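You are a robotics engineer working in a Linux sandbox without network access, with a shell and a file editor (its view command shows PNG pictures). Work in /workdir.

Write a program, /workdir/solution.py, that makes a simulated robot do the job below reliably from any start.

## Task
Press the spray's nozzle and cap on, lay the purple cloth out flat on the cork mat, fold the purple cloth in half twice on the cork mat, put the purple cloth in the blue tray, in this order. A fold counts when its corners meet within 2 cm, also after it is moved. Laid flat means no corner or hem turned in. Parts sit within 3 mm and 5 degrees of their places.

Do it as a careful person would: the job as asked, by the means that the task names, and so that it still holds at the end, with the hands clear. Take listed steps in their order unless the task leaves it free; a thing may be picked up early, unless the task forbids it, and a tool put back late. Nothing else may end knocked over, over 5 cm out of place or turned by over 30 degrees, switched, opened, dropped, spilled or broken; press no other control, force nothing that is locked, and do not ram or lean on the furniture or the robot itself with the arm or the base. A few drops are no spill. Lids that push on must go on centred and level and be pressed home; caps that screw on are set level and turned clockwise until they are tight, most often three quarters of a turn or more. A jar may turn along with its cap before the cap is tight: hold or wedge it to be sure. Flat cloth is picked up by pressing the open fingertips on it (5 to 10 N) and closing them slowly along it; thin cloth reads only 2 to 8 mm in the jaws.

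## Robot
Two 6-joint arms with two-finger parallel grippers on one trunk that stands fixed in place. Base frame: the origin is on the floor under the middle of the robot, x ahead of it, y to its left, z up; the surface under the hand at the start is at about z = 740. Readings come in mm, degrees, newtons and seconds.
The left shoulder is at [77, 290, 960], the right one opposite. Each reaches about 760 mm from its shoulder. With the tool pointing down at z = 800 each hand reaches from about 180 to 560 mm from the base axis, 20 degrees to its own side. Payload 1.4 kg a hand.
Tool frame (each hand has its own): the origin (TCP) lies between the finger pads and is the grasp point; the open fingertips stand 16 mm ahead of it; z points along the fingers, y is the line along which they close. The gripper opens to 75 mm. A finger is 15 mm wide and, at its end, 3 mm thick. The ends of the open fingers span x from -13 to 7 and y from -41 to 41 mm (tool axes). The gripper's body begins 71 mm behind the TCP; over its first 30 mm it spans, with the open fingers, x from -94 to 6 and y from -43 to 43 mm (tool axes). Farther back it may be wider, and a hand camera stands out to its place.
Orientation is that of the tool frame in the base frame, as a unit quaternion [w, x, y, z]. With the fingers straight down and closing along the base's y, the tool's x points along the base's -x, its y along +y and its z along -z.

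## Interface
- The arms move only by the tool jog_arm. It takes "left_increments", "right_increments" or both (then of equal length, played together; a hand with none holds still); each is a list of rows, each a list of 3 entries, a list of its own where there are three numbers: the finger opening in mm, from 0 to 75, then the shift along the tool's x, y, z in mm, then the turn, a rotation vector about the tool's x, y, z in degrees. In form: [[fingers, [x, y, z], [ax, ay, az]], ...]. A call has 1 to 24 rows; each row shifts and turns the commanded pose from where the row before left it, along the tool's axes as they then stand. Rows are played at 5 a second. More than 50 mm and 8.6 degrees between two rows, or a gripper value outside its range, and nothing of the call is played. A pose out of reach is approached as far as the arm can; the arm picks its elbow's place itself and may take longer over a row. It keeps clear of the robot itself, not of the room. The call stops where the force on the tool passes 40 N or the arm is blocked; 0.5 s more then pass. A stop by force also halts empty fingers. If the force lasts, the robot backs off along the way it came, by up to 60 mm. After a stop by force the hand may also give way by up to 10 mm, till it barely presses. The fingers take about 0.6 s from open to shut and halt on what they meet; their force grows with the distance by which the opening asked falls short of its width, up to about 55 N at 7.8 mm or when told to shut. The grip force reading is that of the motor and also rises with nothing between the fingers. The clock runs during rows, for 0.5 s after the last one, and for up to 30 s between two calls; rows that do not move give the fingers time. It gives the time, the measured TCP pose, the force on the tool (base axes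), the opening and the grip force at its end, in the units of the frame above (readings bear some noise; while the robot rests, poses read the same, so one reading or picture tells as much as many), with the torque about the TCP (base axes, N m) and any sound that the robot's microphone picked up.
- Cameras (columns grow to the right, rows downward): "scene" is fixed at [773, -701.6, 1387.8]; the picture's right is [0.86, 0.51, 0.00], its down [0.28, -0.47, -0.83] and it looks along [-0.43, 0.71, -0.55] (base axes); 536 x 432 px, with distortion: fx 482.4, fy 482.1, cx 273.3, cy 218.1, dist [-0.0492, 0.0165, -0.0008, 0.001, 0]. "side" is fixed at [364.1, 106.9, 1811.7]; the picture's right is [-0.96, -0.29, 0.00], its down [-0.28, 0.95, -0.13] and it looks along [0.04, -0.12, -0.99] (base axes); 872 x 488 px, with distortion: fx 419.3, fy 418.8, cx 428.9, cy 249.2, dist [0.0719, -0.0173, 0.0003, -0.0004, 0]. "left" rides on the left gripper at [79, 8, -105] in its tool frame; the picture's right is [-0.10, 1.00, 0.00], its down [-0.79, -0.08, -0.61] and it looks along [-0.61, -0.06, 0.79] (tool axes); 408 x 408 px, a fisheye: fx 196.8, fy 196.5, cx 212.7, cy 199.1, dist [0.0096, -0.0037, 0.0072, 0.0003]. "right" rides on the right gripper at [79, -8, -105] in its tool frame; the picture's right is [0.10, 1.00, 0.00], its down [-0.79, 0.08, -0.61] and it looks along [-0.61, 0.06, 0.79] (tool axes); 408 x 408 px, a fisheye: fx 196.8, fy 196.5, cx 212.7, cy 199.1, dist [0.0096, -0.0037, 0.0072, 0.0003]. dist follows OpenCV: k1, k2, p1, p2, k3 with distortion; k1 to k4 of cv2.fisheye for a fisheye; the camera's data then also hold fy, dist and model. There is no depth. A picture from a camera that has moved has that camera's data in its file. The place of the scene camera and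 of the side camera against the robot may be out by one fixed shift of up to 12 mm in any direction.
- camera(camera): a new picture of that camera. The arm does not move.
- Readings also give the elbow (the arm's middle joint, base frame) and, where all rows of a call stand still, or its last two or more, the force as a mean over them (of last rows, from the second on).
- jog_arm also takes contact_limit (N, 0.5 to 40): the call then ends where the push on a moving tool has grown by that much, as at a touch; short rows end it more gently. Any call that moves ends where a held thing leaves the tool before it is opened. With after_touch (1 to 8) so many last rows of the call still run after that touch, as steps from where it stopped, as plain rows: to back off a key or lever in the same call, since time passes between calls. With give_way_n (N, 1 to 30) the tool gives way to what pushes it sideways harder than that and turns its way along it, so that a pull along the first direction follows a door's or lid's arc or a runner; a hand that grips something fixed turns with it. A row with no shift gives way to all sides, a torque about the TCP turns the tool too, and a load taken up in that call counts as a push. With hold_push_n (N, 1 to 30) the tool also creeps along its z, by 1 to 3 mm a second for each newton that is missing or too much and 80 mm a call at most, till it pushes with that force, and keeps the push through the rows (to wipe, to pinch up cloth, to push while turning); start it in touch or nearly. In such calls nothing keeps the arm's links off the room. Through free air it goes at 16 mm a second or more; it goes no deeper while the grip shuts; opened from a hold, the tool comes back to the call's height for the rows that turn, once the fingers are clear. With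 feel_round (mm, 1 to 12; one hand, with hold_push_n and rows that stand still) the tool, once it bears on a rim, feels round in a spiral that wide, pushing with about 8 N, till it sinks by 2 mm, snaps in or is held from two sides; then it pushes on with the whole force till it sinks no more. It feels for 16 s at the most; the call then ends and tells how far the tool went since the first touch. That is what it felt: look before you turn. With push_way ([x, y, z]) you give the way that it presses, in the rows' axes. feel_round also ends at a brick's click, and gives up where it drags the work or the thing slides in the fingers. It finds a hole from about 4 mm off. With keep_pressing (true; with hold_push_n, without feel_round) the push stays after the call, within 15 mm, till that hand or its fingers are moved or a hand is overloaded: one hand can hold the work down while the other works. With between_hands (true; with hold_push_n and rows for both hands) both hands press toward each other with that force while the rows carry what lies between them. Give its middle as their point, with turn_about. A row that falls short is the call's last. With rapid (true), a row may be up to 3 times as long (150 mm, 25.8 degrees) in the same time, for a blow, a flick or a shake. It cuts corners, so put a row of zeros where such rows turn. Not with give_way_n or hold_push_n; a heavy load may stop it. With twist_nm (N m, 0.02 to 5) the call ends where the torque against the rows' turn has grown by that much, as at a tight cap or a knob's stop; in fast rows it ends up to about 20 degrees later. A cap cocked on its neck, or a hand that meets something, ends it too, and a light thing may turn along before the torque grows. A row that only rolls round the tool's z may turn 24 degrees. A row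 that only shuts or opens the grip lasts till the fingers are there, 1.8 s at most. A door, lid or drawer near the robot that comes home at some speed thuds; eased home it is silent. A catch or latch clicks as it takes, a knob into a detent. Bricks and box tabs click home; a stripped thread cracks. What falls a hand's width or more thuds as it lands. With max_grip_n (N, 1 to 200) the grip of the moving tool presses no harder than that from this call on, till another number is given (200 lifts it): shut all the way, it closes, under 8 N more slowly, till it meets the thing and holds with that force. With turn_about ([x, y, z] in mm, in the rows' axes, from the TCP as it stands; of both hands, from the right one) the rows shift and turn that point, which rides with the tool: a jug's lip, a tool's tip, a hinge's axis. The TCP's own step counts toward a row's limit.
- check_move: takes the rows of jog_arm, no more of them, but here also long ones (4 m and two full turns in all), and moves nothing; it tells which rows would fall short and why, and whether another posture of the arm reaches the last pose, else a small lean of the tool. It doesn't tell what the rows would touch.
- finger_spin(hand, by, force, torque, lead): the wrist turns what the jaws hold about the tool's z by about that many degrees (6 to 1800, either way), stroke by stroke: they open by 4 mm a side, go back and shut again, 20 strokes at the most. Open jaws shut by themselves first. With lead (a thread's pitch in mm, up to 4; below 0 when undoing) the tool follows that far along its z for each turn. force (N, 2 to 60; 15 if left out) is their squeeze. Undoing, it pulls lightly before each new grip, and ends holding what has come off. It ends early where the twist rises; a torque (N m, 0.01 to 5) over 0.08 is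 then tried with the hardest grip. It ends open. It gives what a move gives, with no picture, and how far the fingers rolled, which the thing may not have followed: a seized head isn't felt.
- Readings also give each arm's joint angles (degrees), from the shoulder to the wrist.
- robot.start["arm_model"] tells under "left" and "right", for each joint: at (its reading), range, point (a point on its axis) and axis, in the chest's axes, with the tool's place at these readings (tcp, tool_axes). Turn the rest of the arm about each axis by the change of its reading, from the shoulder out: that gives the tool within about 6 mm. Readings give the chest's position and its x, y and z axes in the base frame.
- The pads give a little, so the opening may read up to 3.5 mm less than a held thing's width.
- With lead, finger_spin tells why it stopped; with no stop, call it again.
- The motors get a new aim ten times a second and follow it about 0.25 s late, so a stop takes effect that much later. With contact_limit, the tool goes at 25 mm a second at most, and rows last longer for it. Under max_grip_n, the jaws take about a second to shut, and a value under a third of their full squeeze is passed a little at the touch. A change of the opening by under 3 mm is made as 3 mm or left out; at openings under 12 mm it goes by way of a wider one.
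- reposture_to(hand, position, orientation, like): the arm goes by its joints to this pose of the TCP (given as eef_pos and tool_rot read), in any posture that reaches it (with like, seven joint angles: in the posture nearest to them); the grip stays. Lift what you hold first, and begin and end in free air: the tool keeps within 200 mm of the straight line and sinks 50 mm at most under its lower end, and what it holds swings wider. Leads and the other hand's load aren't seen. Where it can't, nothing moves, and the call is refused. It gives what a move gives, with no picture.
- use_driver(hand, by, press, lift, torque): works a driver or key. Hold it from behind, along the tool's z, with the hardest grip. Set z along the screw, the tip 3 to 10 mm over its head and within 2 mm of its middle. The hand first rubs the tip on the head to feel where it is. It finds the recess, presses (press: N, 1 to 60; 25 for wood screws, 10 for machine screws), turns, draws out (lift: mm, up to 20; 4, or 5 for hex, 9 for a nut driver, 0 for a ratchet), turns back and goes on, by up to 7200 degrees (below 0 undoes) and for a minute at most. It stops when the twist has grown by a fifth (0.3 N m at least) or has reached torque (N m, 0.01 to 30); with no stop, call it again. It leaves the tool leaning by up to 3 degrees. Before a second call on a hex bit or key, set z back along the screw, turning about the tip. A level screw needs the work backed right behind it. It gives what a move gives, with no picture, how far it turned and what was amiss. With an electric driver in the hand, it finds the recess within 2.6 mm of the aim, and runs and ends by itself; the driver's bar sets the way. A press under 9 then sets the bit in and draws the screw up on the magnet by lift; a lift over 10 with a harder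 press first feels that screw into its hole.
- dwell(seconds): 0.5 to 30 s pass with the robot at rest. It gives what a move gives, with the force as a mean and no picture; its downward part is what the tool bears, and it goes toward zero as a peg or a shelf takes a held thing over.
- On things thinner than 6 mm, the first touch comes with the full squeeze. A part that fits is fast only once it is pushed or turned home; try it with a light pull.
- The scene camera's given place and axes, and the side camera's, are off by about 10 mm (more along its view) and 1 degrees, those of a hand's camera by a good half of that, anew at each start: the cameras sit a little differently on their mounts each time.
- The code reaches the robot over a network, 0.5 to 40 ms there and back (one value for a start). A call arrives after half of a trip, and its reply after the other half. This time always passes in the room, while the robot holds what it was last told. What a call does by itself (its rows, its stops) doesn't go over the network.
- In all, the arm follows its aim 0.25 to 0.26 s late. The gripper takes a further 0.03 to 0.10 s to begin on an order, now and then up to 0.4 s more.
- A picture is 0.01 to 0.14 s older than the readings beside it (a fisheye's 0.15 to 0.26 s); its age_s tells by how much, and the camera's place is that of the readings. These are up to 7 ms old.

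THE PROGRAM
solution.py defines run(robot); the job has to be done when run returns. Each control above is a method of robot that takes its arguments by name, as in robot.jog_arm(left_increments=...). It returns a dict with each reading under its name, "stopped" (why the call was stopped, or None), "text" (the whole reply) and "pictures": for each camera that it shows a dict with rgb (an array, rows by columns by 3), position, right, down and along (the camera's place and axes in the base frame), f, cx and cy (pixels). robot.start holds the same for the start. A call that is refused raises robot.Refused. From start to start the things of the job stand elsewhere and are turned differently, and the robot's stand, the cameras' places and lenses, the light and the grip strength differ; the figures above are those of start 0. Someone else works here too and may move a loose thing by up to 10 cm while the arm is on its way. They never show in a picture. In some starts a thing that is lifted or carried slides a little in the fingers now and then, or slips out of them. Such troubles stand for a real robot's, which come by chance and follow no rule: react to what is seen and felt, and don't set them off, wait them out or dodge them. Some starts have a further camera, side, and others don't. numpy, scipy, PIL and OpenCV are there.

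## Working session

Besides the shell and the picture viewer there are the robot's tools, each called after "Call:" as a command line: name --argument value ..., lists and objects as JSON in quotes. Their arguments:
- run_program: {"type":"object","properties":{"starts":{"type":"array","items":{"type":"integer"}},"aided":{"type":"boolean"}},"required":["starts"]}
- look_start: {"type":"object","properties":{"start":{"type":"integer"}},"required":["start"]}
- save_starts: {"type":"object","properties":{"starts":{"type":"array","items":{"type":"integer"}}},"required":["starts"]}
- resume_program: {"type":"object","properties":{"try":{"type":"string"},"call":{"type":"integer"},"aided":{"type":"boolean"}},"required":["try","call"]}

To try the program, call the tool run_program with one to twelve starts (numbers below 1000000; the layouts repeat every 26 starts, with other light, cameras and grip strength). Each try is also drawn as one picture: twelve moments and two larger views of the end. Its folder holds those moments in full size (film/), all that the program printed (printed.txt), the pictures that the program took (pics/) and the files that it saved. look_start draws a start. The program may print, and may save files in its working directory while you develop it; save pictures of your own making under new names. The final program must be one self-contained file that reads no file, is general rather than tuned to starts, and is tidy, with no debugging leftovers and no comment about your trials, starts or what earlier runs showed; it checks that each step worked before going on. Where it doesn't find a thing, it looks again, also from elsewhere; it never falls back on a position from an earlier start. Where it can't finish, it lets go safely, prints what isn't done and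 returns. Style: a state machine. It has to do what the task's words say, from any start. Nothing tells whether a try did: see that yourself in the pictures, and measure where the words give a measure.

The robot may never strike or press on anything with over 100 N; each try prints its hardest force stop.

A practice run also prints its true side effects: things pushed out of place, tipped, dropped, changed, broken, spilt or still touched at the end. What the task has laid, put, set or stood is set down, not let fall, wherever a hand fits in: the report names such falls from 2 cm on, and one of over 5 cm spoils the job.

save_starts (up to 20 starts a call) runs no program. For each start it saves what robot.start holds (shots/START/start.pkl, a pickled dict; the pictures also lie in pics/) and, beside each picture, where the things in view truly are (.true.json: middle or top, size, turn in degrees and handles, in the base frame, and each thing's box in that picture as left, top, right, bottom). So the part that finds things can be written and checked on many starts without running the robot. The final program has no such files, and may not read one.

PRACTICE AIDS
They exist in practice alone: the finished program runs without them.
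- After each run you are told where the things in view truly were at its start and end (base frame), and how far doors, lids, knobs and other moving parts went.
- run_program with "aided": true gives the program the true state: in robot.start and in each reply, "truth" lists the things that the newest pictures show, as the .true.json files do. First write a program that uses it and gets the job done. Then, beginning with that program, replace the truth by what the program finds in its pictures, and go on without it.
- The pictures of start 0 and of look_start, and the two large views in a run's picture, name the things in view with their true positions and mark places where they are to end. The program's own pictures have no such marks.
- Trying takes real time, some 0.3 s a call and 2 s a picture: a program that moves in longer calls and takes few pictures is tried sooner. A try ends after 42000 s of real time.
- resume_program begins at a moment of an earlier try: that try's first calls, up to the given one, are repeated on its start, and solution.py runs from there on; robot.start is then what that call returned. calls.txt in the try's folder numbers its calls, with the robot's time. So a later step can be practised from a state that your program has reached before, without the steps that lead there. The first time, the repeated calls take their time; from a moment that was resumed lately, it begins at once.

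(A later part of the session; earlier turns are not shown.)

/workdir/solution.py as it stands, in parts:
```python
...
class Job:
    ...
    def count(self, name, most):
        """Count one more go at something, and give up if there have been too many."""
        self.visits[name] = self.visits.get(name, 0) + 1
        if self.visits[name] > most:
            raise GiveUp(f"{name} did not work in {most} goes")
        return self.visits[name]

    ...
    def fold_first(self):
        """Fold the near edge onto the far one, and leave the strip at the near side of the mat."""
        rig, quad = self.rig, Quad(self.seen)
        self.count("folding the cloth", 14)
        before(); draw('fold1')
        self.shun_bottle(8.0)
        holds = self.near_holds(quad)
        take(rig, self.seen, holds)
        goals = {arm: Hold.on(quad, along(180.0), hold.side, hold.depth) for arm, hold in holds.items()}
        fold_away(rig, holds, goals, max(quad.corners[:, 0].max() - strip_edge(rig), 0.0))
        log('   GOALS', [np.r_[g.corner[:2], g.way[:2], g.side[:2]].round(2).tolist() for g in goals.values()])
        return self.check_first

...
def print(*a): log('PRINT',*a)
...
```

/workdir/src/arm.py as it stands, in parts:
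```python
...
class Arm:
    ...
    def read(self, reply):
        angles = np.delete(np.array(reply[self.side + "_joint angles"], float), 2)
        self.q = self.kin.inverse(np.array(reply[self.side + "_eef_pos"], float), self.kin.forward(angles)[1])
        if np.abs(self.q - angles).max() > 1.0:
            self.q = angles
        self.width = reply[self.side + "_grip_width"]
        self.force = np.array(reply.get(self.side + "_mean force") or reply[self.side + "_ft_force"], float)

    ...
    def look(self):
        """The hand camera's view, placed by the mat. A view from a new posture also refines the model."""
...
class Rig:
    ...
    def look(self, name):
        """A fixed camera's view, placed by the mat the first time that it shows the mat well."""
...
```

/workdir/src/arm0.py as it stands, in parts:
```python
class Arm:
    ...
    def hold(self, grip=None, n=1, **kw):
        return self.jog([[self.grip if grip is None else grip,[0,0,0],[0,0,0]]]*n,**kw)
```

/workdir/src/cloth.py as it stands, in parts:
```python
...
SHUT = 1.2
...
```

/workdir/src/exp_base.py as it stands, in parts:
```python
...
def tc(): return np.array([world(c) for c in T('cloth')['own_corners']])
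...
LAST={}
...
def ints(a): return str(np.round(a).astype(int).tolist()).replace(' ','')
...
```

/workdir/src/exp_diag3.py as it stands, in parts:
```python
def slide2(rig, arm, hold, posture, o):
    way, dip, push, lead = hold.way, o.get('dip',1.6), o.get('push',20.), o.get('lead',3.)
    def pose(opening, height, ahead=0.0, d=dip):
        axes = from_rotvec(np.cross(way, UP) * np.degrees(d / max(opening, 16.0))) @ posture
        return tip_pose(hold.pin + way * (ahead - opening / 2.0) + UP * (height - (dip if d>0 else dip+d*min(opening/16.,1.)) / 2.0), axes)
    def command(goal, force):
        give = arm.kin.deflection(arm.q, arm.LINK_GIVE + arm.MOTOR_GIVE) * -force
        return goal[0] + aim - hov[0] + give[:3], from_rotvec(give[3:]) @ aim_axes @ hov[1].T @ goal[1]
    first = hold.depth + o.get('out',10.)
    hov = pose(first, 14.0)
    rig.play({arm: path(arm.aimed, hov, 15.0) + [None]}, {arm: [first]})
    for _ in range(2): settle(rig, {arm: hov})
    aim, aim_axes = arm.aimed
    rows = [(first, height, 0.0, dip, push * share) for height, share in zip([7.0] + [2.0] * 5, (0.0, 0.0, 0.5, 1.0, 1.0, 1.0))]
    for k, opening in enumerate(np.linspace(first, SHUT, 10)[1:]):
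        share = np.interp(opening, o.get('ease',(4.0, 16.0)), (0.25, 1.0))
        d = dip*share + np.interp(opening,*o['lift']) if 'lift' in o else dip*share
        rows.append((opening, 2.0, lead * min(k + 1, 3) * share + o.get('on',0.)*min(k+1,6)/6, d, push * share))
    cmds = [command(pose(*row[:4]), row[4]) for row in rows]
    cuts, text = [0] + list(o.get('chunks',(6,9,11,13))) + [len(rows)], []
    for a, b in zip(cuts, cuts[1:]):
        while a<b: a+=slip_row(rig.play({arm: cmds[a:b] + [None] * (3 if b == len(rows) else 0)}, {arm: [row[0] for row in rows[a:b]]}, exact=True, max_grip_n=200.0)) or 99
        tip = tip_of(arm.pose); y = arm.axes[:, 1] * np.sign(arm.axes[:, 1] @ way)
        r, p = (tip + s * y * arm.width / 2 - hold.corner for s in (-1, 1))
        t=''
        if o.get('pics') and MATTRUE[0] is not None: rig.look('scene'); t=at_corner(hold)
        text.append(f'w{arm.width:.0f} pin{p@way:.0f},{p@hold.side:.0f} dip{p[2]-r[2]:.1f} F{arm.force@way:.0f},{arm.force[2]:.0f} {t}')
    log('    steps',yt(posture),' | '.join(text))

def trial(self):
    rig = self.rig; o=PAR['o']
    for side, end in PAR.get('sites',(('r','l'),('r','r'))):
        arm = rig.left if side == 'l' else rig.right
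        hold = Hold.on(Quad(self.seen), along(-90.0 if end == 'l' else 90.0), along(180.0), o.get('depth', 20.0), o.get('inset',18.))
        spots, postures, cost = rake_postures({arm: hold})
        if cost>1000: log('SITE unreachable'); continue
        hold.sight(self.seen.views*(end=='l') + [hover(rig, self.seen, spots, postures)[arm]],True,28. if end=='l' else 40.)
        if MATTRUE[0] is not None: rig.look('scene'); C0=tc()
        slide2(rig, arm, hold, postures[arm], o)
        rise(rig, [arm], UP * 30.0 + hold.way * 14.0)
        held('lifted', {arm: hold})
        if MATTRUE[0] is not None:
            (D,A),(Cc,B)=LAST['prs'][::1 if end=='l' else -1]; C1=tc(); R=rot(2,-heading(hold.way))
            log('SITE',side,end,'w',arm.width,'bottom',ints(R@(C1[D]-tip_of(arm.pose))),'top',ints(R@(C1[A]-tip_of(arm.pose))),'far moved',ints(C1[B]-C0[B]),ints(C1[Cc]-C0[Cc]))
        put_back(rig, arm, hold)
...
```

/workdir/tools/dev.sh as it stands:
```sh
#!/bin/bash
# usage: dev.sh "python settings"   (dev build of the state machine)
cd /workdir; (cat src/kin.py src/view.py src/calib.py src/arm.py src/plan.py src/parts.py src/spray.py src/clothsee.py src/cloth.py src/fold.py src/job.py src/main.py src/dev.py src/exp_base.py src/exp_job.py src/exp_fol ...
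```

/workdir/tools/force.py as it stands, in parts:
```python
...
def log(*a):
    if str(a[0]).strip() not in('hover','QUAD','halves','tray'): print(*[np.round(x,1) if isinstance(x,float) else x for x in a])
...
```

```bash
cd /workdir; for r in 123 124 125; do grep -hE "VARIANT|steps|SITE|FAILED|Error" runs/${r}_*/dev.txt | cut -c1-330; done
```

```text
[208] VARIANT {'o': {'pics': 1}}
[231]     steps (2, 40) w30 pin24,22 dip2.4 F2,23 0:[0,1,8] 3:[0,7,2] | w20 pin23,21 dip1.6 F-3,22 0:[-4,-1,10] 3:[-4,6,2] | w14 pin16,17 dip1.1 F-1,7 0:[1,1,16] 3:[-3,6,1] | w8 pin13,11 dip0.1 F1,6 0:[3,-5,17] 3:[-1,1,2] | w2 pin13,12 dip-0.0 F-4,8 0:[8,-6,17] 3:[-3,0,1]
[233] SITE r l w 2.1 bottom [-31,13,-20] top [-2,17,13] far moved [2,3,0] [-1,0,0]
[255]     steps (2, 12) w30 pin20,21 dip1.8 F-1,23 1:[1,1,1] 2:[6,6,1] | w20 pin22,22 dip1.2 F-5,26 1:[2,1,1] 2:[6,6,1] | w14 pin22,21 dip1.0 F-4,24 1:[9,10,4] 2:[5,6,1] | w8 pin21,20 dip0.3 F-4,14 1:[13,13,3] 2:[5,9,1] | w3 pin19,20 dip0.0 F-3,10 1:[15,13,3] 2:[7,11,1]
[257] SITE r r w 2.3 bottom [-2,-11,-4] top [-1,-5,-1] far moved [13,-11,-4] [0,-2,0]
[208] VARIANT {'o': {'pics': 1, 'on': 6.0}}
[231]     steps (2, 40) w30 pin25,21 dip2.6 F3,23 0:[-1,1,5] 3:[0,7,2] | w21 pin24,21 dip1.5 F-3,22 0:[-4,1,9] 3:[-3,8,2] | w15 pin23,18 dip1.1 F-3,20 0:[5,5,18] 3:[-1,5,2] | w8 pin21,15 dip0.2 F-4,11 0:[13,-6,18] 3:[14,6,10] | w2 pin21,14 dip0.0 F-4,7 0:[16,-6,20] 3:[16,7,9]
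[233] SITE r l w 2.3 bottom [-3,6,5] top [-1,20,15] far moved [7,14,0] [-1,3,3]
[255]     steps (2, 12) w30 pin19,21 dip1.7 F-2,24 1:[3,0,1] 2:[-1,10,5] | w20 pin21,22 dip0.8 F-6,27 1:[3,3,7] 2:[7,15,10] | w13 pin21,22 dip0.7 F-5,26 1:[7,2,9] 2:[10,13,12] | w7 pin22,21 dip0.2 F-3,17 1:[20,2,17] 2:[18,12,14] | w2 pin21,19 dip0.0 F-4,10 1:[19,1,17] 2:[18,11,15]
[257] SITE r r w 2.5 bottom [0,-6,12] top [0,-16,13] far moved [0,0,0] [0,0,0]
[208] VARIANT {'o': {'pics': 1, 'on': 4.0, 'lift': ((2, 10, 17, 22), (0, -5, -5, 0))}}
[231]     steps (2, 40) w30 pin22,20 dip2.4 F2,22 0:[0,1,7] 3:[0,7,2] | w20 pin22,20 dip-0.1 F-2,22 0:[-4,1,9] 3:[-4,8,3] | w13 pin21,19 dip-3.2 F2,20 0:[5,2,17] 3:[0,10,1] | w7 pin17,15 dip-1.5 F0,7 0:[14,1,16] 3:[1,16,1] | w2 pin18,15 dip-0.0 F1,4 0:[14,0,16] 3:[4,18,1]
[233] SITE r l w 2.3 bottom [-12,-5,-4] top [-2,12,11] far moved [1,4,0] [-1,1,0]
[255]     steps (2, 12) w29 pin20,21 dip1.8 F-1,24 1:[1,2,1] 2:[6,7,1] | w20 pin22,21 dip-0.5 F-4,26 1:[3,2,3] 2:[5,6,1] | w13 pin22,20 dip-3.3 F1,19 1:[11,7,9] 2:[5,6,3] | w7 pin19,19 dip-1.5 F1,14 1:[14,12,3] 2:[5,7,4] | w2 pin18,19 dip-0.0 F-1,12 1:[16,13,1] 2:[5,6,1]
[257] SITE r r w 1.8 bottom [-26,-13,-22] top [0,-5,-3] far moved [1,0,0] [0,0,0]
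```

```bash
cd /workdir; python3 - <<'E'
s=open('src/exp_diag3.py').read()
s=s.replace("first = hold.depth + o.get('out',10.)","drag=o.get('drag',0.); first = hold.depth + o.get('out',10.) + drag")
s=s.replace("""    for k, opening in enumerate(np.linspace(first, SHUT, 10)[1:]):""","""    if drag:
        rows = rows[:2]+[(first, 2.0, a, 0.6, 7.0) for a in (0.,0.,.4*drag,.8*drag,1.2*drag,1.2*drag)]+[(first, 2.0, drag, dip, push*sh) for sh in (.7,1.,1.)]
    n=len(rows)
    for k, opening in enumerate(np.linspace(first, SHUT, 10+2*bool(drag))[1:]):""")
s=s.replace("rows.append((opening, 2.0, lead","rows.append((opening, 2.0, drag + lead")
s=s.replace("list(o.get('chunks',(6,9,11,13)))","[n,len(rows)-6,len(rows)-4,len(rows)-2]")
s=s.replace("rig.look('scene'); C0=tc()","rig.look('scene'); C0=tc(); (D,A),_=LAST['prs'][::1 if end=='l' else -1]; pre=ints([(C0[i]-hold.corner)@hold.way for i in (D,A)])+ints([(C0[i]-hold.corner)@hold.side for i in (D,A)])+ints([C0[i][2]-743 for i in (D,A)])")
s=s.replace("log('SITE',side,end,'w'","log('SITE',side,end,pre,'w'")
open('src/exp_diag3.py','w').write(s)
E
echo "NOSPRAY=1;TMAX=2000;NOREC=1;FORCE='trial';PAR['o']=dict(depth=22.,drag=10.,on=4.)" > /tmp/fl; EXTRA=src/exp_diag3.py tools/dev.sh "$(cat /tmp/fl)";  timeout 100 tools/py tools/force.py 0 trial stripy 2>&1 | tail -4 | cut -c1-200
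```

```text
    steps (0, 12) w42 pin26,29 dip0.5 F0,0  | w23 pin38,29 dip1.0 F0,0  | w16 pin39,29 dip1.2 F0,0  | w9 pin37,24 dip0.3 F0,0  | w2 pin37,21 dip0.0 F0,0 
    lifted (0, 12, 1) 357
    put (0, 12, 0)
>> trial -> None cpu 0.8
```

Call:
resume_program --try "116_start37" --call 208 --aided true

```text
start 37: the program ran to its end; ended at 339 s after 43 calls; force stops 0; side effects: none; picture: runs/126_start37/film.png
truly, at the start (base frame, mm): screen spray bottle middle [593.0, -276.0, 797.0], turned 165.0 degrees; black spray nozzle middle [410.0, -289.0, 748.0], turned -45.0 degrees; teal spray cap middle [365.0, -291.0, 753.0], turned 80.0 degrees; purple cloth middle [426.0, 292.0, 759.0], its own corners [[509.0, 292.0, 741.0], [466.0, 216.0, 741.0], [358.0, 305.0, 741.0], [449.0, 390.0, 741.0]], 27% lying open; cork mat top [488.0, -20.0, 743.0], turned -90.0 degrees; blue tray top [683.0, 310.0, 744.0], turned -90.0 degrees; new display middle [441.0, -406.0, 755.0], turned -90.0 degrees; cracked display middle [508.0, -557.0, 775.0], turned -90.0 degrees; blue keypad cover middle [508.0, -583.0, 777.0], turned -90.0 degrees; small parts board middle [513.0, -406.0, 746.0], turned -90.0 degrees
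truly, at the end (base frame, mm): screen spray bottle middle [593.0, -276.0, 797.0], turned 165.0 degrees; black spray nozzle middle [410.0, -289.0, 748.0], turned -45.0 degrees; teal spray cap middle [365.0, -291.0, 753.0], turned 80.0 degrees; purple cloth middle [419.0, 7.0, 746.0], its own corners [[485.0, 148.0, 764.0], [477.0, -130.0, 749.0], [487.0, -131.0, 749.0], [486.0, 145.0, 754.0]], 49% lying open; cork mat top [488.0, -20.0, 743.0], turned -90.0 degrees; blue tray top [683.0, 310.0, 744.0], turned -90.0 degrees; new display middle [441.0, -406.0, 755.0], turned -90.0 degrees; small parts board middle [513.0, -406.0, 746.0], turned -90.0 degrees; cracked display middle [508.0, -557.0, 775.0], turned -90.0 degrees
```

Call:
resume_program --try "116_start26" --call 228 --aided true

```text
start 26: the program ran to its end; ended at 369 s after 43 calls; force stops 0; side effects: none; picture: runs/127_start26/film.png
truly, at the start (base frame, mm): screen spray bottle middle [486.0, -245.0, 797.0], turned -74.0 degrees; black spray nozzle middle [389.0, -268.0, 748.0], turned 77.0 degrees; teal spray cap middle [341.0, -250.0, 753.0], turned 71.0 degrees; purple cloth middle [371.0, 323.0, 759.0], its own corners [[451.0, 321.0, 743.0], [423.0, 248.0, 741.0], [302.0, 335.0, 741.0], [381.0, 419.0, 741.0]], 24% lying open; cork mat top [438.0, -20.0, 743.0], turned -90.0 degrees; blue tray top [633.0, 310.0, 744.0], turned -90.0 degrees; new display middle [391.0, -406.0, 755.0], turned -90.0 degrees; cracked display middle [458.0, -557.0, 775.0], turned -90.0 degrees; blue keypad cover middle [458.0, -583.0, 777.0], turned -90.0 degrees; small parts board middle [463.0, -406.0, 746.0], turned -90.0 degrees; red scrap tray middle [463.0, -751.0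, 752.0], turned -90.0 degrees
truly, at the end (base frame, mm): screen spray bottle middle [486.0, -245.0, 797.0], turned -74.0 degrees; black spray nozzle middle [389.0, -268.0, 748.0], turned 77.0 degrees; teal spray cap middle [341.0, -250.0, 753.0], turned 71.0 degrees; purple cloth middle [387.0, -6.0, 746.0], its own corners [[436.0, -152.0, 744.0], [443.0, -131.0, 760.0], [472.0, 131.0, 748.0], [446.0, 128.0, 753.0]], 52% lying open; cork mat top [438.0, -20.0, 743.0], turned -90.0 degrees; blue tray top [633.0, 310.0, 744.0], turned -90.0 degrees; new display middle [391.0, -406.0, 755.0], turned -90.0 degrees; small parts board middle [463.0, -406.0, 746.0], turned -90.0 degrees; cracked display middle [458.0, -557.0, 775.0], turned -90.0 degrees; blue tray middle [633.0, 310.0, 755.0], turned -90.0 degrees; blue keypad cover middle [458.0, -583.0, 777.0], turned -90.0 degrees
```

Call:
resume_program --try "116_start27" --call 265 --aided true

```text
start 27: the program ran to its end; ended at 428 s after 43 calls; force stops 0; side effects: none; picture: runs/128_start27/film.png
truly, at the start (base frame, mm): screen spray bottle middle [488.0, -296.0, 797.0], turned 156.0 degrees; black spray nozzle middle [517.0, -355.0, 748.0], turned 59.0 degrees; teal spray cap middle [403.0, -334.0, 753.0], turned -171.0 degrees; purple cloth middle [457.0, 277.0, 761.0], its own corners [[535.0, 284.0, 752.0], [496.0, 222.0, 741.0], [389.0, 252.0, 741.0], [397.0, 376.0, 741.0]], 30% lying open; cork mat top [538.0, -70.0, 743.0], turned -90.0 degrees; blue tray top [733.0, 260.0, 744.0], turned -90.0 degrees; new display middle [491.0, -456.0, 755.0], turned -90.0 degrees; cracked display middle [558.0, -607.0, 775.0], turned -90.0 degrees; small parts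 board middle [563.0, -456.0, 746.0], turned -90.0 degrees; blue keypad cover middle [558.0, -633.0, 777.0], turned -90.0 degrees
truly, at the end (base frame, mm): screen spray bottle middle [488.0, -296.0, 797.0], turned 156.0 degrees; black spray nozzle middle [517.0, -355.0, 748.0], turned 59.0 degrees; teal spray cap middle [403.0, -334.0, 753.0], turned -171.0 degrees; purple cloth middle [448.0, -54.0, 748.0], its own corners [[529.0, 83.0, 754.0], [509.0, 82.0, 744.0], [503.0, -201.0, 744.0], [500.0, -187.0, 746.0]], 48% lying open; cork mat top [538.0, -70.0, 743.0], turned -90.0 degrees; blue tray top [733.0, 261.0, 744.0], turned -90.0 degrees; new display middle [491.0, -456.0, 755.0], turned -90.0 degrees; small parts board middle [563.0, -456.0, 746.0], turned -90.0 degrees; cracked display middle [558.0, -607.0, 775.0], turned -90.0 degrees
```

Call:
resume_program --try "116_start29" --call 239 --aided true

```text
start 29: the program ran to its end; ended at 364 s after 43 calls; force stops 0; side effects: none; picture: runs/129_start29/film.png
truly, at the start (base frame, mm): screen spray bottle middle [352.0, -407.0, 797.0], turned -98.0 degrees; black spray nozzle middle [435.0, -234.0, 748.0], turned -66.0 degrees; teal spray cap middle [425.0, -281.0, 753.0], turned -25.0 degrees; purple cloth middle [435.0, 336.0, 760.0], its own corners [[512.0, 374.0, 743.0], [502.0, 288.0, 742.0], [373.0, 289.0, 741.0], [401.0, 379.0, 793.0]], 24% lying open; cork mat top [488.0, -20.0, 743.0], turned -90.0 degrees; blue tray top [683.0, 310.0, 744.0], turned -90.0 degrees; new display middle [441.0, -406.0, 755.0], turned -90.0 degrees; steel display retainer middle [508.0, -557.0, 775.0], turned -90.0 degrees; cracked display middle [508.0, -557.0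, 775.0], turned -90.0 degrees; blue keypad cover middle [508.0, -583.0, 777.0], turned -90.0 degrees; small parts board middle [513.0, -406.0, 746.0], turned -90.0 degrees
truly, at the end (base frame, mm): screen spray bottle middle [352.0, -407.0, 797.0], turned -98.0 degrees; black spray nozzle middle [435.0, -234.0, 748.0], turned -66.0 degrees; teal spray cap middle [425.0, -281.0, 753.0], turned -25.0 degrees; purple cloth middle [406.0, 6.0, 747.0], its own corners [[478.0, 140.0, 746.0], [486.0, 138.0, 744.0], [473.0, -125.0, 759.0], [466.0, -134.0, 744.0]], 49% lying open; cork mat top [488.0, -20.0, 743.0], turned -90.0 degrees; blue tray top [683.0, 310.0, 744.0], turned -90.0 degrees; new display middle [441.0, -406.0, 755.0], turned -90.0 degrees; small parts board middle [513.0, -406.0, 746.0], turned -90.0 degrees; steel display retainer middle [508.0, -557.0, 775.0], turned -90.0 degrees; cracked display middle [508.0, -557.0, 775.0], turned -90.0 degrees
```

Call:
resume_program --try "116_start43" --call 258 --aided true

```text
start 43: the program ran to its end; ended at 403 s after 43 calls; force stops 0; side effects: none; picture: runs/130_start43/film.png
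truly, at the start (base frame, mm): screen spray bottle middle [410.0, -359.0, 797.0], turned -82.0 degrees; black spray nozzle middle [466.0, -319.0, 748.0], turned 95.0 degrees; teal spray cap middle [761.0, -252.0, 753.0], turned 161.0 degrees; purple cloth middle [463.0, 263.0, 758.0], its own corners [[533.0, 300.0, 741.0], [535.0, 210.0, 747.0], [393.0, 216.0, 741.0], [375.0, 354.0, 741.0]], 28% lying open; cork mat top [538.0, -70.0, 743.0], turned -90.0 degrees; blue tray top [733.0, 260.0, 744.0], turned -90.0 degrees; new display middle [491.0, -456.0, 755.0], turned -90.0 degrees; cracked display middle [558.0, -607.0, 775.0], turned -90.0 degrees; blue keypad cover middle [558.0, -633.0, 777.0], turned -90.0 degrees; small parts board middle [563.0, -456.0, 746.0], turned -90.0 degrees
truly, at the end (base frame, mm): screen spray bottle middle [410.0, -359.0, 797.0], turned -82.0 degrees; black spray nozzle middle [466.0, -319.0, 748.0], turned 95.0 degrees; teal spray cap middle [761.0, -252.0, 753.0], turned 161.0 degrees; purple cloth middle [459.0, -46.0, 748.0], its own corners [[522.0, 86.0, 744.0], [533.0, 88.0, 744.0], [535.0, -175.0, 758.0], [529.0, -178.0, 752.0]], 48% lying open; cork mat top [538.0, -70.0, 743.0], turned -90.0 degrees; blue tray top [734.0, 265.0, 744.0], turned -91.0 degrees; new display middle [491.0, -456.0, 755.0], turned -90.0 degrees; small parts board middle [563.0, -456.0, 746.0], turned -90.0 degrees; cracked display middle [558.0, -607.0, 775.0], turned -90.0 degrees
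```

```bash
cd /workdir; for r in 126 127 128 129 130; do grep -hE "VARIANT|steps|SITE|FAILED|Error" runs/${r}_*/dev.txt | cut -c7-230; done
```

```text
    steps (2, 40) w42 pin29,21 dip2.1 F1,24  | w23 pin30,21 dip1.0 F-2,23  | w15 pin31,19 dip1.0 F-3,21  | w9 pin31,15 dip0.3 F-4,12  | w2 pin30,14 dip-0.0 F-4,6 
SITE r l [0,-1][7,0][1,2] w 2.1 bottom [-3,6,2] top [-3,13,9] far moved [2,7,1] [-2,1,0]
    steps (2, 12) w42 pin25,22 dip0.7 F-4,24  | w22 pin26,22 dip0.1 F-7,26  | w15 pin26,22 dip0.3 F-5,26  | w12 pin29,21 dip0.1 F-5,14  | w3 pin31,22 dip-0.0 F-4,8 
SITE r r [2,1][8,1][3,3] w 2.1 bottom [-35,-17,-20] top [-1,-5,-1] far moved [1,1,-1] [0,0,0]
    steps (-1, 35) w42 pin26,19 dip1.1 F-3,22  | w23 pin28,19 dip0.4 F-3,21  | w16 pin28,18 dip0.7 F-2,21  | w9 pin25,15 dip-0.1 F-4,12  | w3 pin24,14 dip-0.1 F-4,7 
SITE r l [2,5][9,-3][8,2] w 1.9 bottom [-2,0,4] top [-7,27,17] far moved [0,0,0] [0,0,0]
    steps (-1, 18) w41 pin24,21 dip0.1 F-4,27  | w22 pin25,22 dip-0.2 F-8,30  | w15 pin25,22 dip0.2 F-7,30  | w8 pin27,21 dip-0.0 F-6,18  | w2 pin28,20 dip-0.0 F-4,12 
SITE r r [3,15][7,5][1,12] w 2.1 bottom [-38,-11,-28] top [5,-15,-4] far moved [0,0,1] [1,1,0]
    steps (-2, 33) w42 pin30,23 dip1.9 F-3,22  | w24 pin32,23 dip1.0 F-3,22  | w16 pin33,22 dip1.1 F-2,22  | w7 pin29,19 dip0.2 F-4,14  | w4 pin30,15 dip-0.0 F-4,7 
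SITE r l [0,7][6,0][1,11] w 2.3 bottom [-3,3,1] top [-1,25,12] far moved [0,0,0] [0,0,0]
    steps (-2, -5) w42 pin27,21 dip0.8 F-3,19  | w23 pin28,22 dip0.1 F-5,20  | w15 pin30,23 dip0.4 F-4,20  | w9 pin33,25 dip0.3 F-1,6  | w2 pin34,23 dip0.0 F-2,5 
SITE r r [0,11][4,4][1,16] w 2.3 bottom [0,-21,-1] top [0,-7,14] far moved [0,2,0] [0,0,0]
    steps (0, 40) w42 pin26,21 dip2.1 F-2,23  | w24 pin28,21 dip1.0 F-2,23  | w17 pin29,20 dip1.1 F-2,23  | w8 pin22,15 dip0.0 F1,4  | w2 pin27,12 dip-0.0 F-4,7 
SITE r l [1,-1][14,1][1,1] w 2.4 bottom [-32,12,-20] top [-2,15,-2] far moved [0,0,1] [0,0,0]
    steps (0, 12) w42 pin23,24 dip0.3 F-4,26  | w22 pin25,24 dip-0.2 F-7,25  | w15 pin24,24 dip0.1 F-6,26  | w8 pin25,23 dip-0.0 F-5,17  | w2 pin30,23 dip-0.0 F-3,8 
SITE r r [-2,3][10,0][1,2] w 2.5 bottom [-35,-16,-26] top [-1,-22,13] far moved [0,0,0] [0,0,0]
    steps (0, 38) w42 pin27,20 dip2.0 F-0,22  | w23 pin29,20 dip0.8 F-4,21  | w15 pin28,19 dip0.8 F-2,22  | w12 pin27,13 dip0.0 F-0,2  | w3 pin27,12 dip-0.0 F-4,6 
SITE r l [2,8][3,0][1,1] w 2.7 bottom [-6,10,-6] top [-10,21,4] far moved [2,1,0] [0,0,-1]
    steps (0, 12) w42 pin26,21 dip0.7 F-3,23  | w24 pin28,21 dip0.2 F-7,21  | w15 pin29,21 dip0.6 F-4,22  | w9 pin31,20 dip0.2 F-5,12  | w3 pin33,18 dip0.0 F-3,7 
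SITE r r [-1,3][11,2][5,8] w 3.1 bottom [-1,-6,12] top [0,-18,12] far moved [0,0,0] [0,0,0]
```

```bash
cd /workdir
cat > tools/final.py <<'E'
# strip-dev build: writes /workdir/final.py (copy to solution.py to run)
import ast,re,subprocess,sys,os
os.chdir('/workdir')
parts='kin view calib arm plan parts spray clothsee cloth fold job main'.split()
src=''.join(open(f'src/{p}.py').read() for p in parts)
DEV=set('log st misalign spy show mark before rel tag draw held lying both stack nip pile note'.split())
G={}
os.chdir('/tmp'); exec(src+''.join(open(f'/workdir/src/{p}.py').read() for p in 'dev exp_base exp_job exp_fold3 exp_fold4'.split()),G); os.chdir('/workdir')
PAR=G['PAR']
if len(sys.argv)>1: PAR.update(eval(sys.argv[1]))
lines=src.split('\n'); drop=set(); keep=set()
for n in ast.walk(ast.parse(src)):
    if isinstance(n,ast.stmt):
        if isinstance(n,ast.Expr) and isinstance(n.value,ast.Call) and isinstance(n.value.func,ast.Name) and n.value.func.id in DEV: drop|=set(range(n.lineno,n.end_lineno+1))
        else: keep.add(n.lineno)
assert not drop&keep,[lines[i-1] for i in drop&keep]
out='\n'.join(l for i,l in enumerate(lines,1) if i not in drop)
out,n=re.subn(r'''PAR\[['"](\w+)['"]\]''',lambda m:repr(PAR[m[1]]),out)
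open('final.py','w').write(out)
tree=ast.parse(out); import builtins
defined={n.id for n in ast.walk(tree) if isinstance(n,ast.Name) and isinstance(n.ctx,ast.Store)}|{n.name for n in ast.walk(tree) if isinstance(n,(ast.FunctionDef,ast.ClassDef,ast.ExceptHandler))}|{n.arg for n in ast.walk(tree) if isinstance(n,ast.arg)}|{(a.asname or a.name) for n in ast.walk(tree) if isinstance(n,(ast.Import,ast.ImportFrom)) for a in n.names}
used={n.id for n in ast.walk(tree) if isinstance(n,ast.Name) and isinstance(n.ctx,ast.Load)}
attrs={n.attr for n in ast.walk(tree) if isinstance(n,ast.Attribute)}
print('lines',out.count('\n'),'PAR inlined',n,'undefined',used-defined-set(dir(builtins)))
print('unused',sorted(x for x in defined-used-attrs if x and x not in('run','_')))
print('long lines',sum(len(l)>150 for l in out.split('\n')))
E
tools/py tools/final.py "dict(short=168.,long=25.,quarter=182.)"; cat tools/py
```

```text
lines 2288 PAR inlined 37 undefined set()
unused ['__init__']
long lines 5
#!/bin/bash
cd /workdir; PYTHONPATH=/workdir/tools:$PYTHONPATH python3 "$@"
```

```bash
cd /workdir; sed 's/self.count("folding the cloth", 14)/self.count("folding the cloth", 3)/' final.py > solution.py; python3 -m py_compile solution.py
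```

```text
(no output)
```

Call:
run_program --starts '[104]'

```text
start 104: the program ran to its end; ended at 4341 s after 2643 calls; force stops 0; side effects: none; picture: runs/131_start104/film.png
truly, at the start (base frame, mm): screen spray bottle middle [486.0, -245.0, 797.0], turned -74.0 degrees; black spray nozzle middle [389.0, -268.0, 748.0], turned 77.0 degrees; teal spray cap middle [341.0, -250.0, 753.0], turned 71.0 degrees; purple cloth middle [371.0, 322.0, 759.0], its own corners [[451.0, 321.0, 743.0], [423.0, 248.0, 741.0], [302.0, 335.0, 741.0], [381.0, 419.0, 741.0]], 24% lying open; cork mat top [438.0, -20.0, 743.0], turned -90.0 degrees; blue tray top [633.0, 310.0, 744.0], turned -90.0 degrees; new display middle [391.0, -406.0, 755.0], turned -90.0 degrees; cracked display middle [458.0, -557.0, 775.0], turned -90.0 degrees; blue keypad cover middle [458.0, -583.0, 777.0], turned -90.0 degrees; small parts board middle [463.0, -406.0, 746.0], turned -90.0 degrees; red scrap tray middle [463.0, -751.0, 752.0], turned -90.0 degrees
truly, at the end (base frame, mm): screen spray bottle middle [487.0, -246.0, 797.0], turned -74.0 degrees; teal spray cap middle [487.0, -246.0, 850.0], turned 81.0 degrees; purple cloth middle [631.0, 314.0, 749.0], its own corners [[613.0, 214.0, 750.0], [569.0, 221.0, 754.0], [585.0, 234.0, 756.0], [601.0, 258.0, 747.0]], 30% lying open; cork mat top [438.0, -20.0, 743.0], turned -90.0 degrees; blue tray top [633.0, 313.0, 744.0], turned -91.0 degrees; new display middle [391.0, -406.0, 755.0], turned -90.0 degrees; small parts board middle [463.0, -406.0, 746.0], turned -90.0 degrees; cracked display middle [458.0, -557.0, 775.0], turned -90.0 degrees; blue keypad cover middle [458.0, -583.0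, 777.0], turned -90.0 degrees; blue tray middle [633.0, 313.0, 755.0], turned -91.0 degrees
spread_cloth: the cloth was not carried all the way (stopped in row 11 (left hand): the held thing left the tool; the commanded pose is now the measured one)
take_end: the fingers did not get both layers
the cloth does not lie folded in the tray: laying it out again
spread_cloth: the cloth was not carried all the way (stopped in row 13 (right hand): the held thing left the tool; the commanded pose is now the measured one)
The nozzle and the cap are on, and the cloth lies in the tray, folded twice.
```

```bash
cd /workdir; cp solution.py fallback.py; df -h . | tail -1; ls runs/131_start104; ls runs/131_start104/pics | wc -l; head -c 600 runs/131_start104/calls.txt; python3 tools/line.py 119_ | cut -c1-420
```

```text
/dev/vda        252G  8.4G   73G  11% /
calls.txt
film
film.png
pics
printed.txt
solution.py
786
1 0.1 s camera
2 0.1 s camera
3 2.1 s jog_arm
4 3.6 s jog_arm
5 4.6 s jog_arm
6 4.6 s camera
7 6.6 s jog_arm
8 7.5 s jog_arm
9 7.6 s camera
10 10.7 s jog_arm
11 11.6 s jog_arm
12 11.6 s camera
13 15.2 s jog_arm
14 16.2 s jog_arm
15 16.2 s camera
16 20.5 s jog_arm
17 21.4 s jog_arm
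18 21.4 s camera
19 24.2 s jog_arm
20 25.2 s jog_arm
21 25.2 s camera
22 27.0 s jog_arm
23 28.0 s jog_arm
24 28.0 s camera
25 30.2 s jog_arm
26 31.4 s jog_arm
27 32.3 s jog_arm
28 32.3 s camera
29 34.2 s jog_arm
30 35.1 s jog_arm
31 35.1 s camera
32 38.1 s jog_arm
33 39.0 s jog_arm
34 39.0 s camera
35 42.7 s jog_arm
119/4 26 F 36 R> 74 R< 94 R> 98 R< 96 |328s M1[2,1,-2][7,-1,-1] M2:18 !pulled M2:16 F 40 R> 95 |587s M1[7,10,-12][0,-8,-13] !pulled M1[6,8,-13][0,-7,-12] M2:44 F 28 R> 50 R< 66 R> 98 |939s M1[19,12,3][10,4,-5] !pulled M1[19,11,2][0,-1,-2] p> 98 |1109s M1[-2,13,-17][15,2,-13] !pulled M1[-1,11,-18][8,-1,-13] M2:25 !pulled M2:25
119/7 28 F 42 R< 37 p> 56 p< 73 R> 98 R< 98 |396s M1[5,-4,-3][-1,1,-2] M2:25 F 37 R> 52 R< 98 |645s M1[6,-4,0][2,-4,-11] M2:39 !pulled M2:41 F 36 R> 44 R< 58 R> 50 p< 79 R> 95 |1127s M1[2,18,1][10,4,-10] !pulled M1[-7,11,-1][9,1,-9] M2:31 !pulled M2:27
119/8 30 F 34 R< 45 R> 93 |208s M1[24,10,-23][-9,-20,-3] !pulled M1[16,11,-19][-7,-16,-4] p> 48 R< 57 R> 92 R< 96 |541s M1[-2,0,-3][-22,-11,-2] !pulled M1[-2,0,-3][-22,-7,-2] p> 53 R< 63 R> 93 R< 97 R> 94 R< 95 R> 95 R< 96 R> 93 R< 95 R> 96 R< 96 R>
119/9 26 F 34 R> 96 |156s M1[11,1,-2][11,4,-11] !pulled M1[11,1,-2][13,6,-3] M2:35 !pulled M2:37 F 46 R< 52 R> 96 R< 96 |546s M1[-13,6,-4][1,-1,-1] M2:23 !pulled M2:20 F 22 p> 21 p< 28 R> 39 R< 49 R> 93 R< 93 R> 97 R< 97 R> 96 R< 97 R>
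119/11 27 F 36 R> 54 R> 97 |219s M1[7,1,-3][10,7,-3] !pulled M1[7,1,-3][3,7,0] M2:26 !pulled M2:24 F 40 R> 40 p> 46 R> 70 R< 97 |633s M1[5,-2,-4][-7,8,-2] M2:36 !pulled M2:41 F 28 R> 44 R< 53 R> 99 R< 99 |1042s M1[7,8,-37][49,-2,1] !pulled M1[7,6,-31][50,-3,1] p> 98 |1192s !_not_where_it_was_seen 29 R>
119/12 30 F 29 R< 44 R !cloth_left_the_fingers 49 p> 41 p< 47 p> 85 R< 97 R> 97 |493s M1[7,7,-7][4,-1,-3] !pulled M1[7,6,-8][4,-1,-3] p> 62 R !_now_the_measured_one) 37 p< 58 R> 71 p> 75 R< 98 R> 99 |983s M1[-6,3,-9][11,7,-5] !pulled M1[-5,2,-9][8,5,-5] p> 96 |1134s M1[9,1,-6][12,4,-5] !pulled M1[9,0,-4][10,4,-6] M2:39 !pulled
119/14 26 F 32 R> 75 p> 96 R< 98 |271s M1[0,15,-10][20,-1,-3] !pulled M1[0,13,-10][19,-1,-3] p> 94 R< 99 |475s M1[7,3,-3][-8,-7,8] p !_(it_left_the_fingers) 35 R> 45 R< 83 R> 99 R< 92 R> 95 |826s M1[15,6,-9][3,3,-8] !pulled M1[15,4,-9][2,3,-9] M2:51 !pulled M2:51 F 49 R< 54 p> 54 p< 54 p> 55 p<
119/15 29 F 38 R> 54 R< 97 R !_now_the_measured_one) 30 p> 35 p< 40 p> 63 F 30 R> 67 R< 98 |636s M1[-3,0,-5][1,-15,-14] !pulled M1[-2,0,-4][4,-13,-14] M2:30 !pulled M2:31 F 35 R> 48 R> 97 R< 97 |1012s M1[-13,14,0][-7,5,-10] !pulled M1[-21,11,0][-7,5,-10] p> 54 R> 93 |1204s M1[-22,14,-14][-2,-2,-3] !pulled M1[-23,12,-13][-2,-2,-3]
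119/16 29 F 34 R !_(it_left_the_fingers) 28 p> 35 p< 66 p> 93 R< 98 |402s M1[14,8,-6][3,-3,-4] !pulled M1[13,7,-6][3,-3,-4] M2:30 !pulled M2:27 F 35 R> 87 R< 96 |775s M1[-13,2,0][2,4,-2] M2:36 !pulled M2:32 F 38 R> 47 R< 49 p> 62 R< 93 R> 97 |1214s M1[16,-2,-10][4,-2,1] !pulled M1[7,-1,-12][4,-2,1]
119/19 28 F 33 R< 39 R> 77 p< 95 R> 93 R< 98 |365s M1[-3,2,-7][18,-9,-12] !pulled M1[-2,2,-6][16,-8,-11] M2:21 !pulled M2:20 F 55 R> 69 p !_now_the_measured_one) 35 p< 47 R> 95 R< 98 |852s M1[-1,2,-6][11,-4,-13] !pulled M1[-1,2,-6][9,-5,-14] p> 94 R< 95 R> 98 |1120s M1[-18,6,0][-36,-10,4] !pulled M1[-18,6,0][-36,-9,5] p> 53 R<
119/20 29 F 42 R< 37 p> 75 R< 98 |276s M1[9,7,-10][3,3,-2] !pulled M1[11,7,-8][3,3,-2] M2:31 F 24 R> 47 R> 90 R< 96 |655s M1[0,4,-2][8,5,-1] M2:27 !pulled M2:18 F 40 R> 48 R> 87 R< 97 |1005s M1[-12,3,-11][7,-2,-2] M2:23 !pulled M2:26 F 39 R> 47
119/25 25 F 35 R< 67 R> 97 |208s M1[-2,-7,1][5,2,-2] p> 56 p> 61 p< 89 R> 98 |482s M1[9,5,-13][-18,-11,-12] !pulled M1[10,4,-14][-16,-7,-8] M2:29 !pulled M2:33 F 37 R> 94 R< 99 |807s M1[1,2,-1][3,-3,-2] M2:40 F 29 R> 44 R> 55 R< 98 |1155s M1[3,-2,-5][10,-14,-15] !pulled M1[2,-1,-4][9,-12,-15] p> 98 |1293s
```

View /workdir/runs/131_start104/film.png

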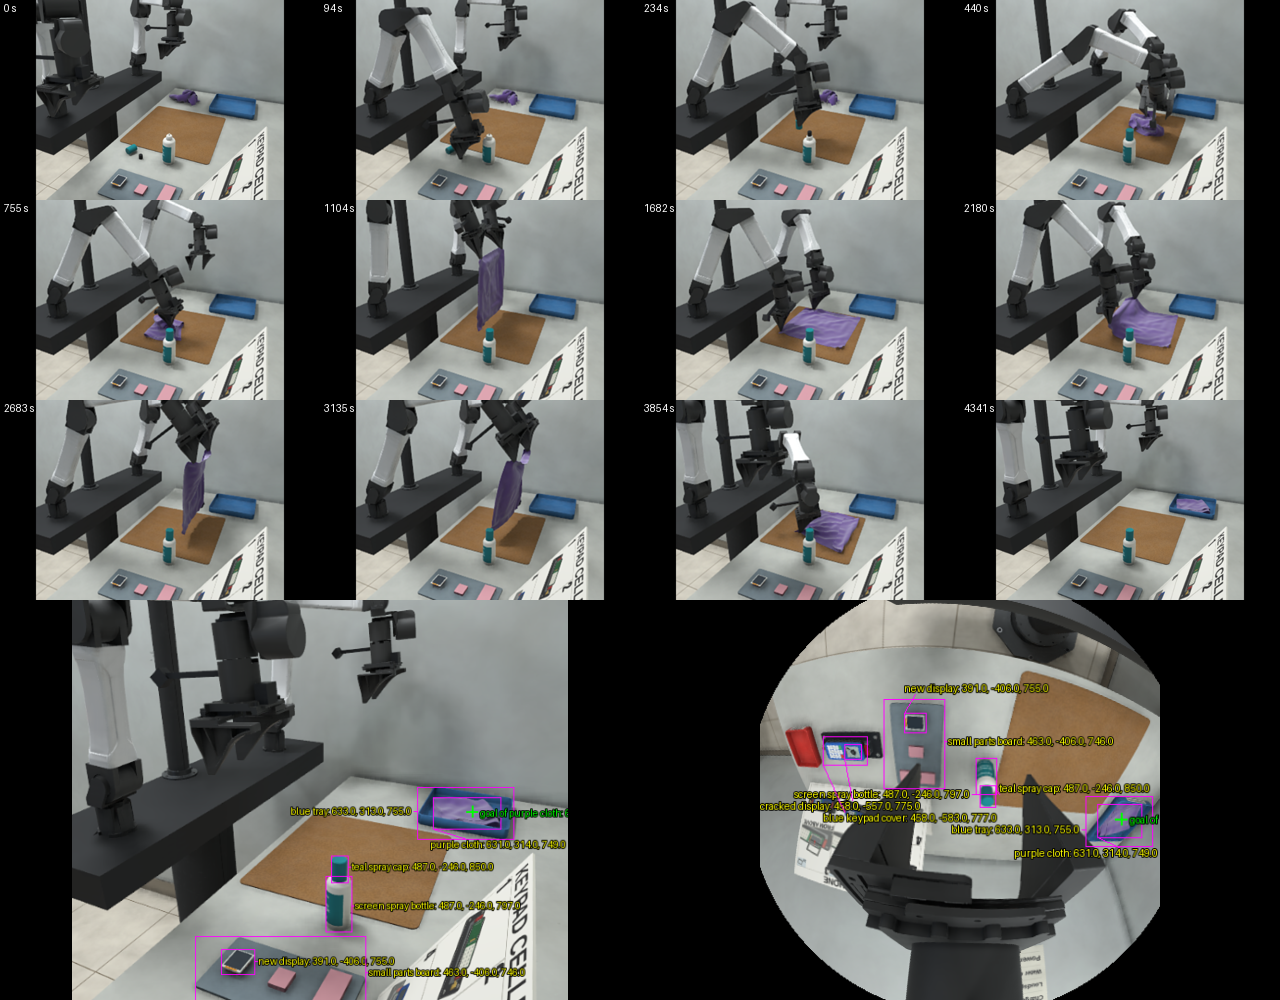

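```bash
cd /workdir; for r in runs/12[2-9]_* runs/13[01]_*; do echo $r $(stat -c '%y' $r/solution.py | cut -c9-19) $(stat -c '%y' $r/film.png | cut -c9-19); done; ls -l --time-style=full-iso runs/131_start104/pics | awk '{print $7}' | cut -c1-8 | sort | sed -n '2p;200p;400p;600p;$p'; uptime; ps aux --sort=-%cpu | head -5 | cut -c1-150; grep -c camera runs/131_start104/calls.txt
```

```text
runs/122_start45 03 13:21:35 01 00:00:00
runs/123_start37 03 13:32:52 01 00:00:00
runs/124_start37 03 13:42:21 01 00:00:00
runs/125_start37 03 13:43:56 01 00:00:00
runs/126_start37 03 13:46:21 01 00:00:00
runs/127_start26 03 13:48:09 01 00:00:00
runs/128_start27 03 13:59:28 01 00:00:00
runs/129_start29 03 14:15:02 01 00:00:00
runs/130_start43 03 14:26:59 01 00:00:00
runs/131_start104 03 19:55:58 01 00:00:00
00:00:00
00:00:00
00:00:00
00:00:00
00:00:00
 22:36:35 up 14:44,  0 users,  load average: 0.01, 0.07, 0.08
USER       PID %CPU %MEM    VSZ   RSS TTY      STAT START   TIME COMMAND
agent    12159  3.4  0.0   5700  2916 ?        S    22:36   0:00 bash /dev/fd/3
root         1  0.5  0.3  66268 14376 ?        S<Ll 07:52   4:30 /process_api --firecracker-init --addr 0.0.0.0:2024 --max-ws-buffer-size 32768 --bloc
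root     11943  0.2  0.0      0     0 ?        I    19:55   0:20 [kdamond.0]
389
```

```bash
cd /workdir; for r in 8 9; do grep -hE "QUAD look|TRUE look" runs/119_start$r/dev.txt | tail -16 | sed 's/^[^Q T]* *//' | paste - - | sed 's/  */ /g; s/\. / /g' | cut -c1-190; echo; done; python3 - <<'E'
import re,glob,numpy as np
def cs(l): return {int(i):np.array(eval(v)) for i,v in re.findall(r'(\d):(\[[^\]]*\])',l)}
R=[];S=[]
for pre in '114 116 117 118 119'.split():
  for f in sorted(glob.glob(f'runs/{pre}_*/dev.txt')):
    for blk in open(f).read().split('STATE ')[1:]:
        if not blk.startswith('fold_first'): continue
        L=blk.split('\n'); cor=[l for l in L if '  corner' in l]; tk=[l for l in L if ' taken ' in l]; far=[l for l in L if '  far ' in l]
        if len(tk)!=1 or len(cor)<4 or not far: continue
        t=cs(tk[0])
        for l in cor[:2]:
            for i,v in cs(l).items():
                if i in t: R.append((v[2],*t[i]))
        F=cs(far[0])
        for k,l in enumerate(cor[2:4]):
            for i,v in cs(l).items():
                if i in F: S.append((k,*F[i],*v))
R=np.array(R); S=np.array(S)
for lo,hi in ((0,2),(3,6),(7,30)):
    m=(R[:,0]>=lo)&(R[:,0]<=hi); print('cup',lo,hi,m.sum(),'tab z pct',np.percentile(R[m,3],[10,25,50,75,90]))
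for k in (0,1):
  for lo,hi in ((0,3),(4,30)):
    m=(S[:,0]==k)&(S[:,3]>=lo)&(S[:,3]<=hi); print('goal',k,'cup',lo,m.sum(),'pred',S[m,1:3].mean(0).round(1),S[m,1:3].std(0).round(1),'sighted',S[m,4:6].mean(0).round(1),S[m,4:6].std(0).round(1))
E
```

```text
QUAD look area 0.95 sides [289 294.3 283.7 297.1] gaps [ 2.5 15.6 1.9 18.1] wob 12.0	TRUE look 0.94 top 758.0 sides [281 276 275 275.] z [ 1 1 1 11.]
QUAD look area 0.98 sides [290.2 293.7 296.9 298.6] gaps [ 6 14 3.8 18.9] wob 12.7	TRUE look 0.95 top 760.0 sides [283 261 281 286.] z [ 2 1 1 17.]
QUAD look area 0.96 sides [287.3 293.4 289.5 298.9] gaps [ 5 13.2 1.1 16.5] wob 11.1	TRUE look 0.95 top 758.0 sides [283 266 282 281.] z [ 1 1 1 14.]
QUAD look area 0.98 sides [288.1 294.3 300.9 298.7] gaps [ 3.8 11.7 4.9 20.4] wob 14.1	TRUE look 0.96 top 760.0 sides [285 260 282 287.] z [ 1 1 1 17.]
QUAD look area 0.94 sides [283.4 288.8 282.6 300.5] gaps [ 4.1 11.6 3.5 16.7] wob 11.1	TRUE look 0.93 top 758.0 sides [280 281 279 275.] z [ 1 1 1 14.]
QUAD look area 0.97 sides [286.6 292.4 295.2 299.8] gaps [ 4.1 11.1 3.7 18.5] wob 12.6	TRUE look 0.95 top 759.0 sides [282 261 284 286.] z [ 1 1 1 16.]
QUAD look area 0.96 sides [284.2 298 295.8 295.8] gaps [ 2.9 17.6 6.3 16.5] wob 12.5	TRUE look 0.96 top 759.0 sides [273 264 280 286.] z [ 4 1 1 13.]
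QUAD look area 0.97 sides [284.4 293.8 296.9 297.8] gaps [ 0.6 15.1 4.6 18.3] wob 12.5	TRUE look 0.96 top 759.0 sides [277 258 283 288.] z [ 3 1 1 16.]

QUAD look area 0.4 sides [147.5 278.1 103.8 303.2] gaps [20.7 12.6 10.7 22.1] wob 15.4	TRUE look 0.39 top 784.0 sides [273 47 238 112.] z [ 1 11 12 3.]
QUAD look area 0.47 sides [240.9 101.9 207.2 422.3] gaps [27 6.7 10.1 16.5] wob 19.1	TRUE look 0.49 top 765.0 sides [256 127 247 267.] z [ 5 17 7 1.]
QUAD look area 0.93 sides [282.3 282.6 288.6 294.9] gaps [14.9 3.6 9.1 8 ] wob 10.4	TRUE look 0.93 top 759.0 sides [275 284 270 270.] z [ 1 13 1 1.]
QUAD look area 0.92 sides [290.6 285 278.9 285.6] gaps [12 6.2 10.3 2.7] wob 9.0	TRUE look 0.93 top 756.0 sides [284 281 266 262.] z [ 5 10 7 1.]
QUAD look area 0.97 sides [293 294.7 294.6 292 ] gaps [11.1 4.7 18 4.5] wob 12.8	TRUE look 0.97 top 756.0 sides [284 283 271 270.] z [ 2 10 1 1.]
QUAD look area 0.97 sides [293.3 291 294.4 295.6] gaps [10.6 4.6 16.5 7.9] wob 11.6	TRUE look 0.97 top 754.0 sides [283 287 274 263.] z [ 5 10 2 1.]
QUAD look area 0.97 sides [293.5 293.9 292.8 291.3] gaps [ 9.5 4.1 17.1 5.6] wob 12.1	TRUE look 0.96 top 755.0 sides [284 285 271 268.] z [ 5 10 1 1.]
QUAD look area 0.99 sides [297.4 296.2 296.5 294.6] gaps [ 8 5.3 18.2 4.8] wob 12.8	TRUE look 0.97 top 753.0 sides [291 288 273 270.] z [ 5 10 3 1.]

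cup 0 2 91 tab z pct [-2. -1.  1.  6. 11.]
cup 3 6 35 tab z pct [ 1.   4.   8.  10.5 12. ]
cup 7 30 60 tab z pct [ 1.9  8.  11.  14.  16. ]
goal 0 cup 0 43 pred [8.  3.7] [7.  9.7] sighted [3.3 0.4] [3.  1.8]
goal 0 cup 4 50 pred [10.7  6.5] [ 8.8 11.2] sighted [4.4 0.5] [3.4 2.7]
goal 1 cup 0 47 pred [7.6 5.6] [8.4 9. ] sighted [2.5 1.2] [2.5 1.6]
goal 1 cup 4 46 pred [9.1 5. ] [10.4 10.3] sighted [3.9 0. ] [3.6 2.8]
```

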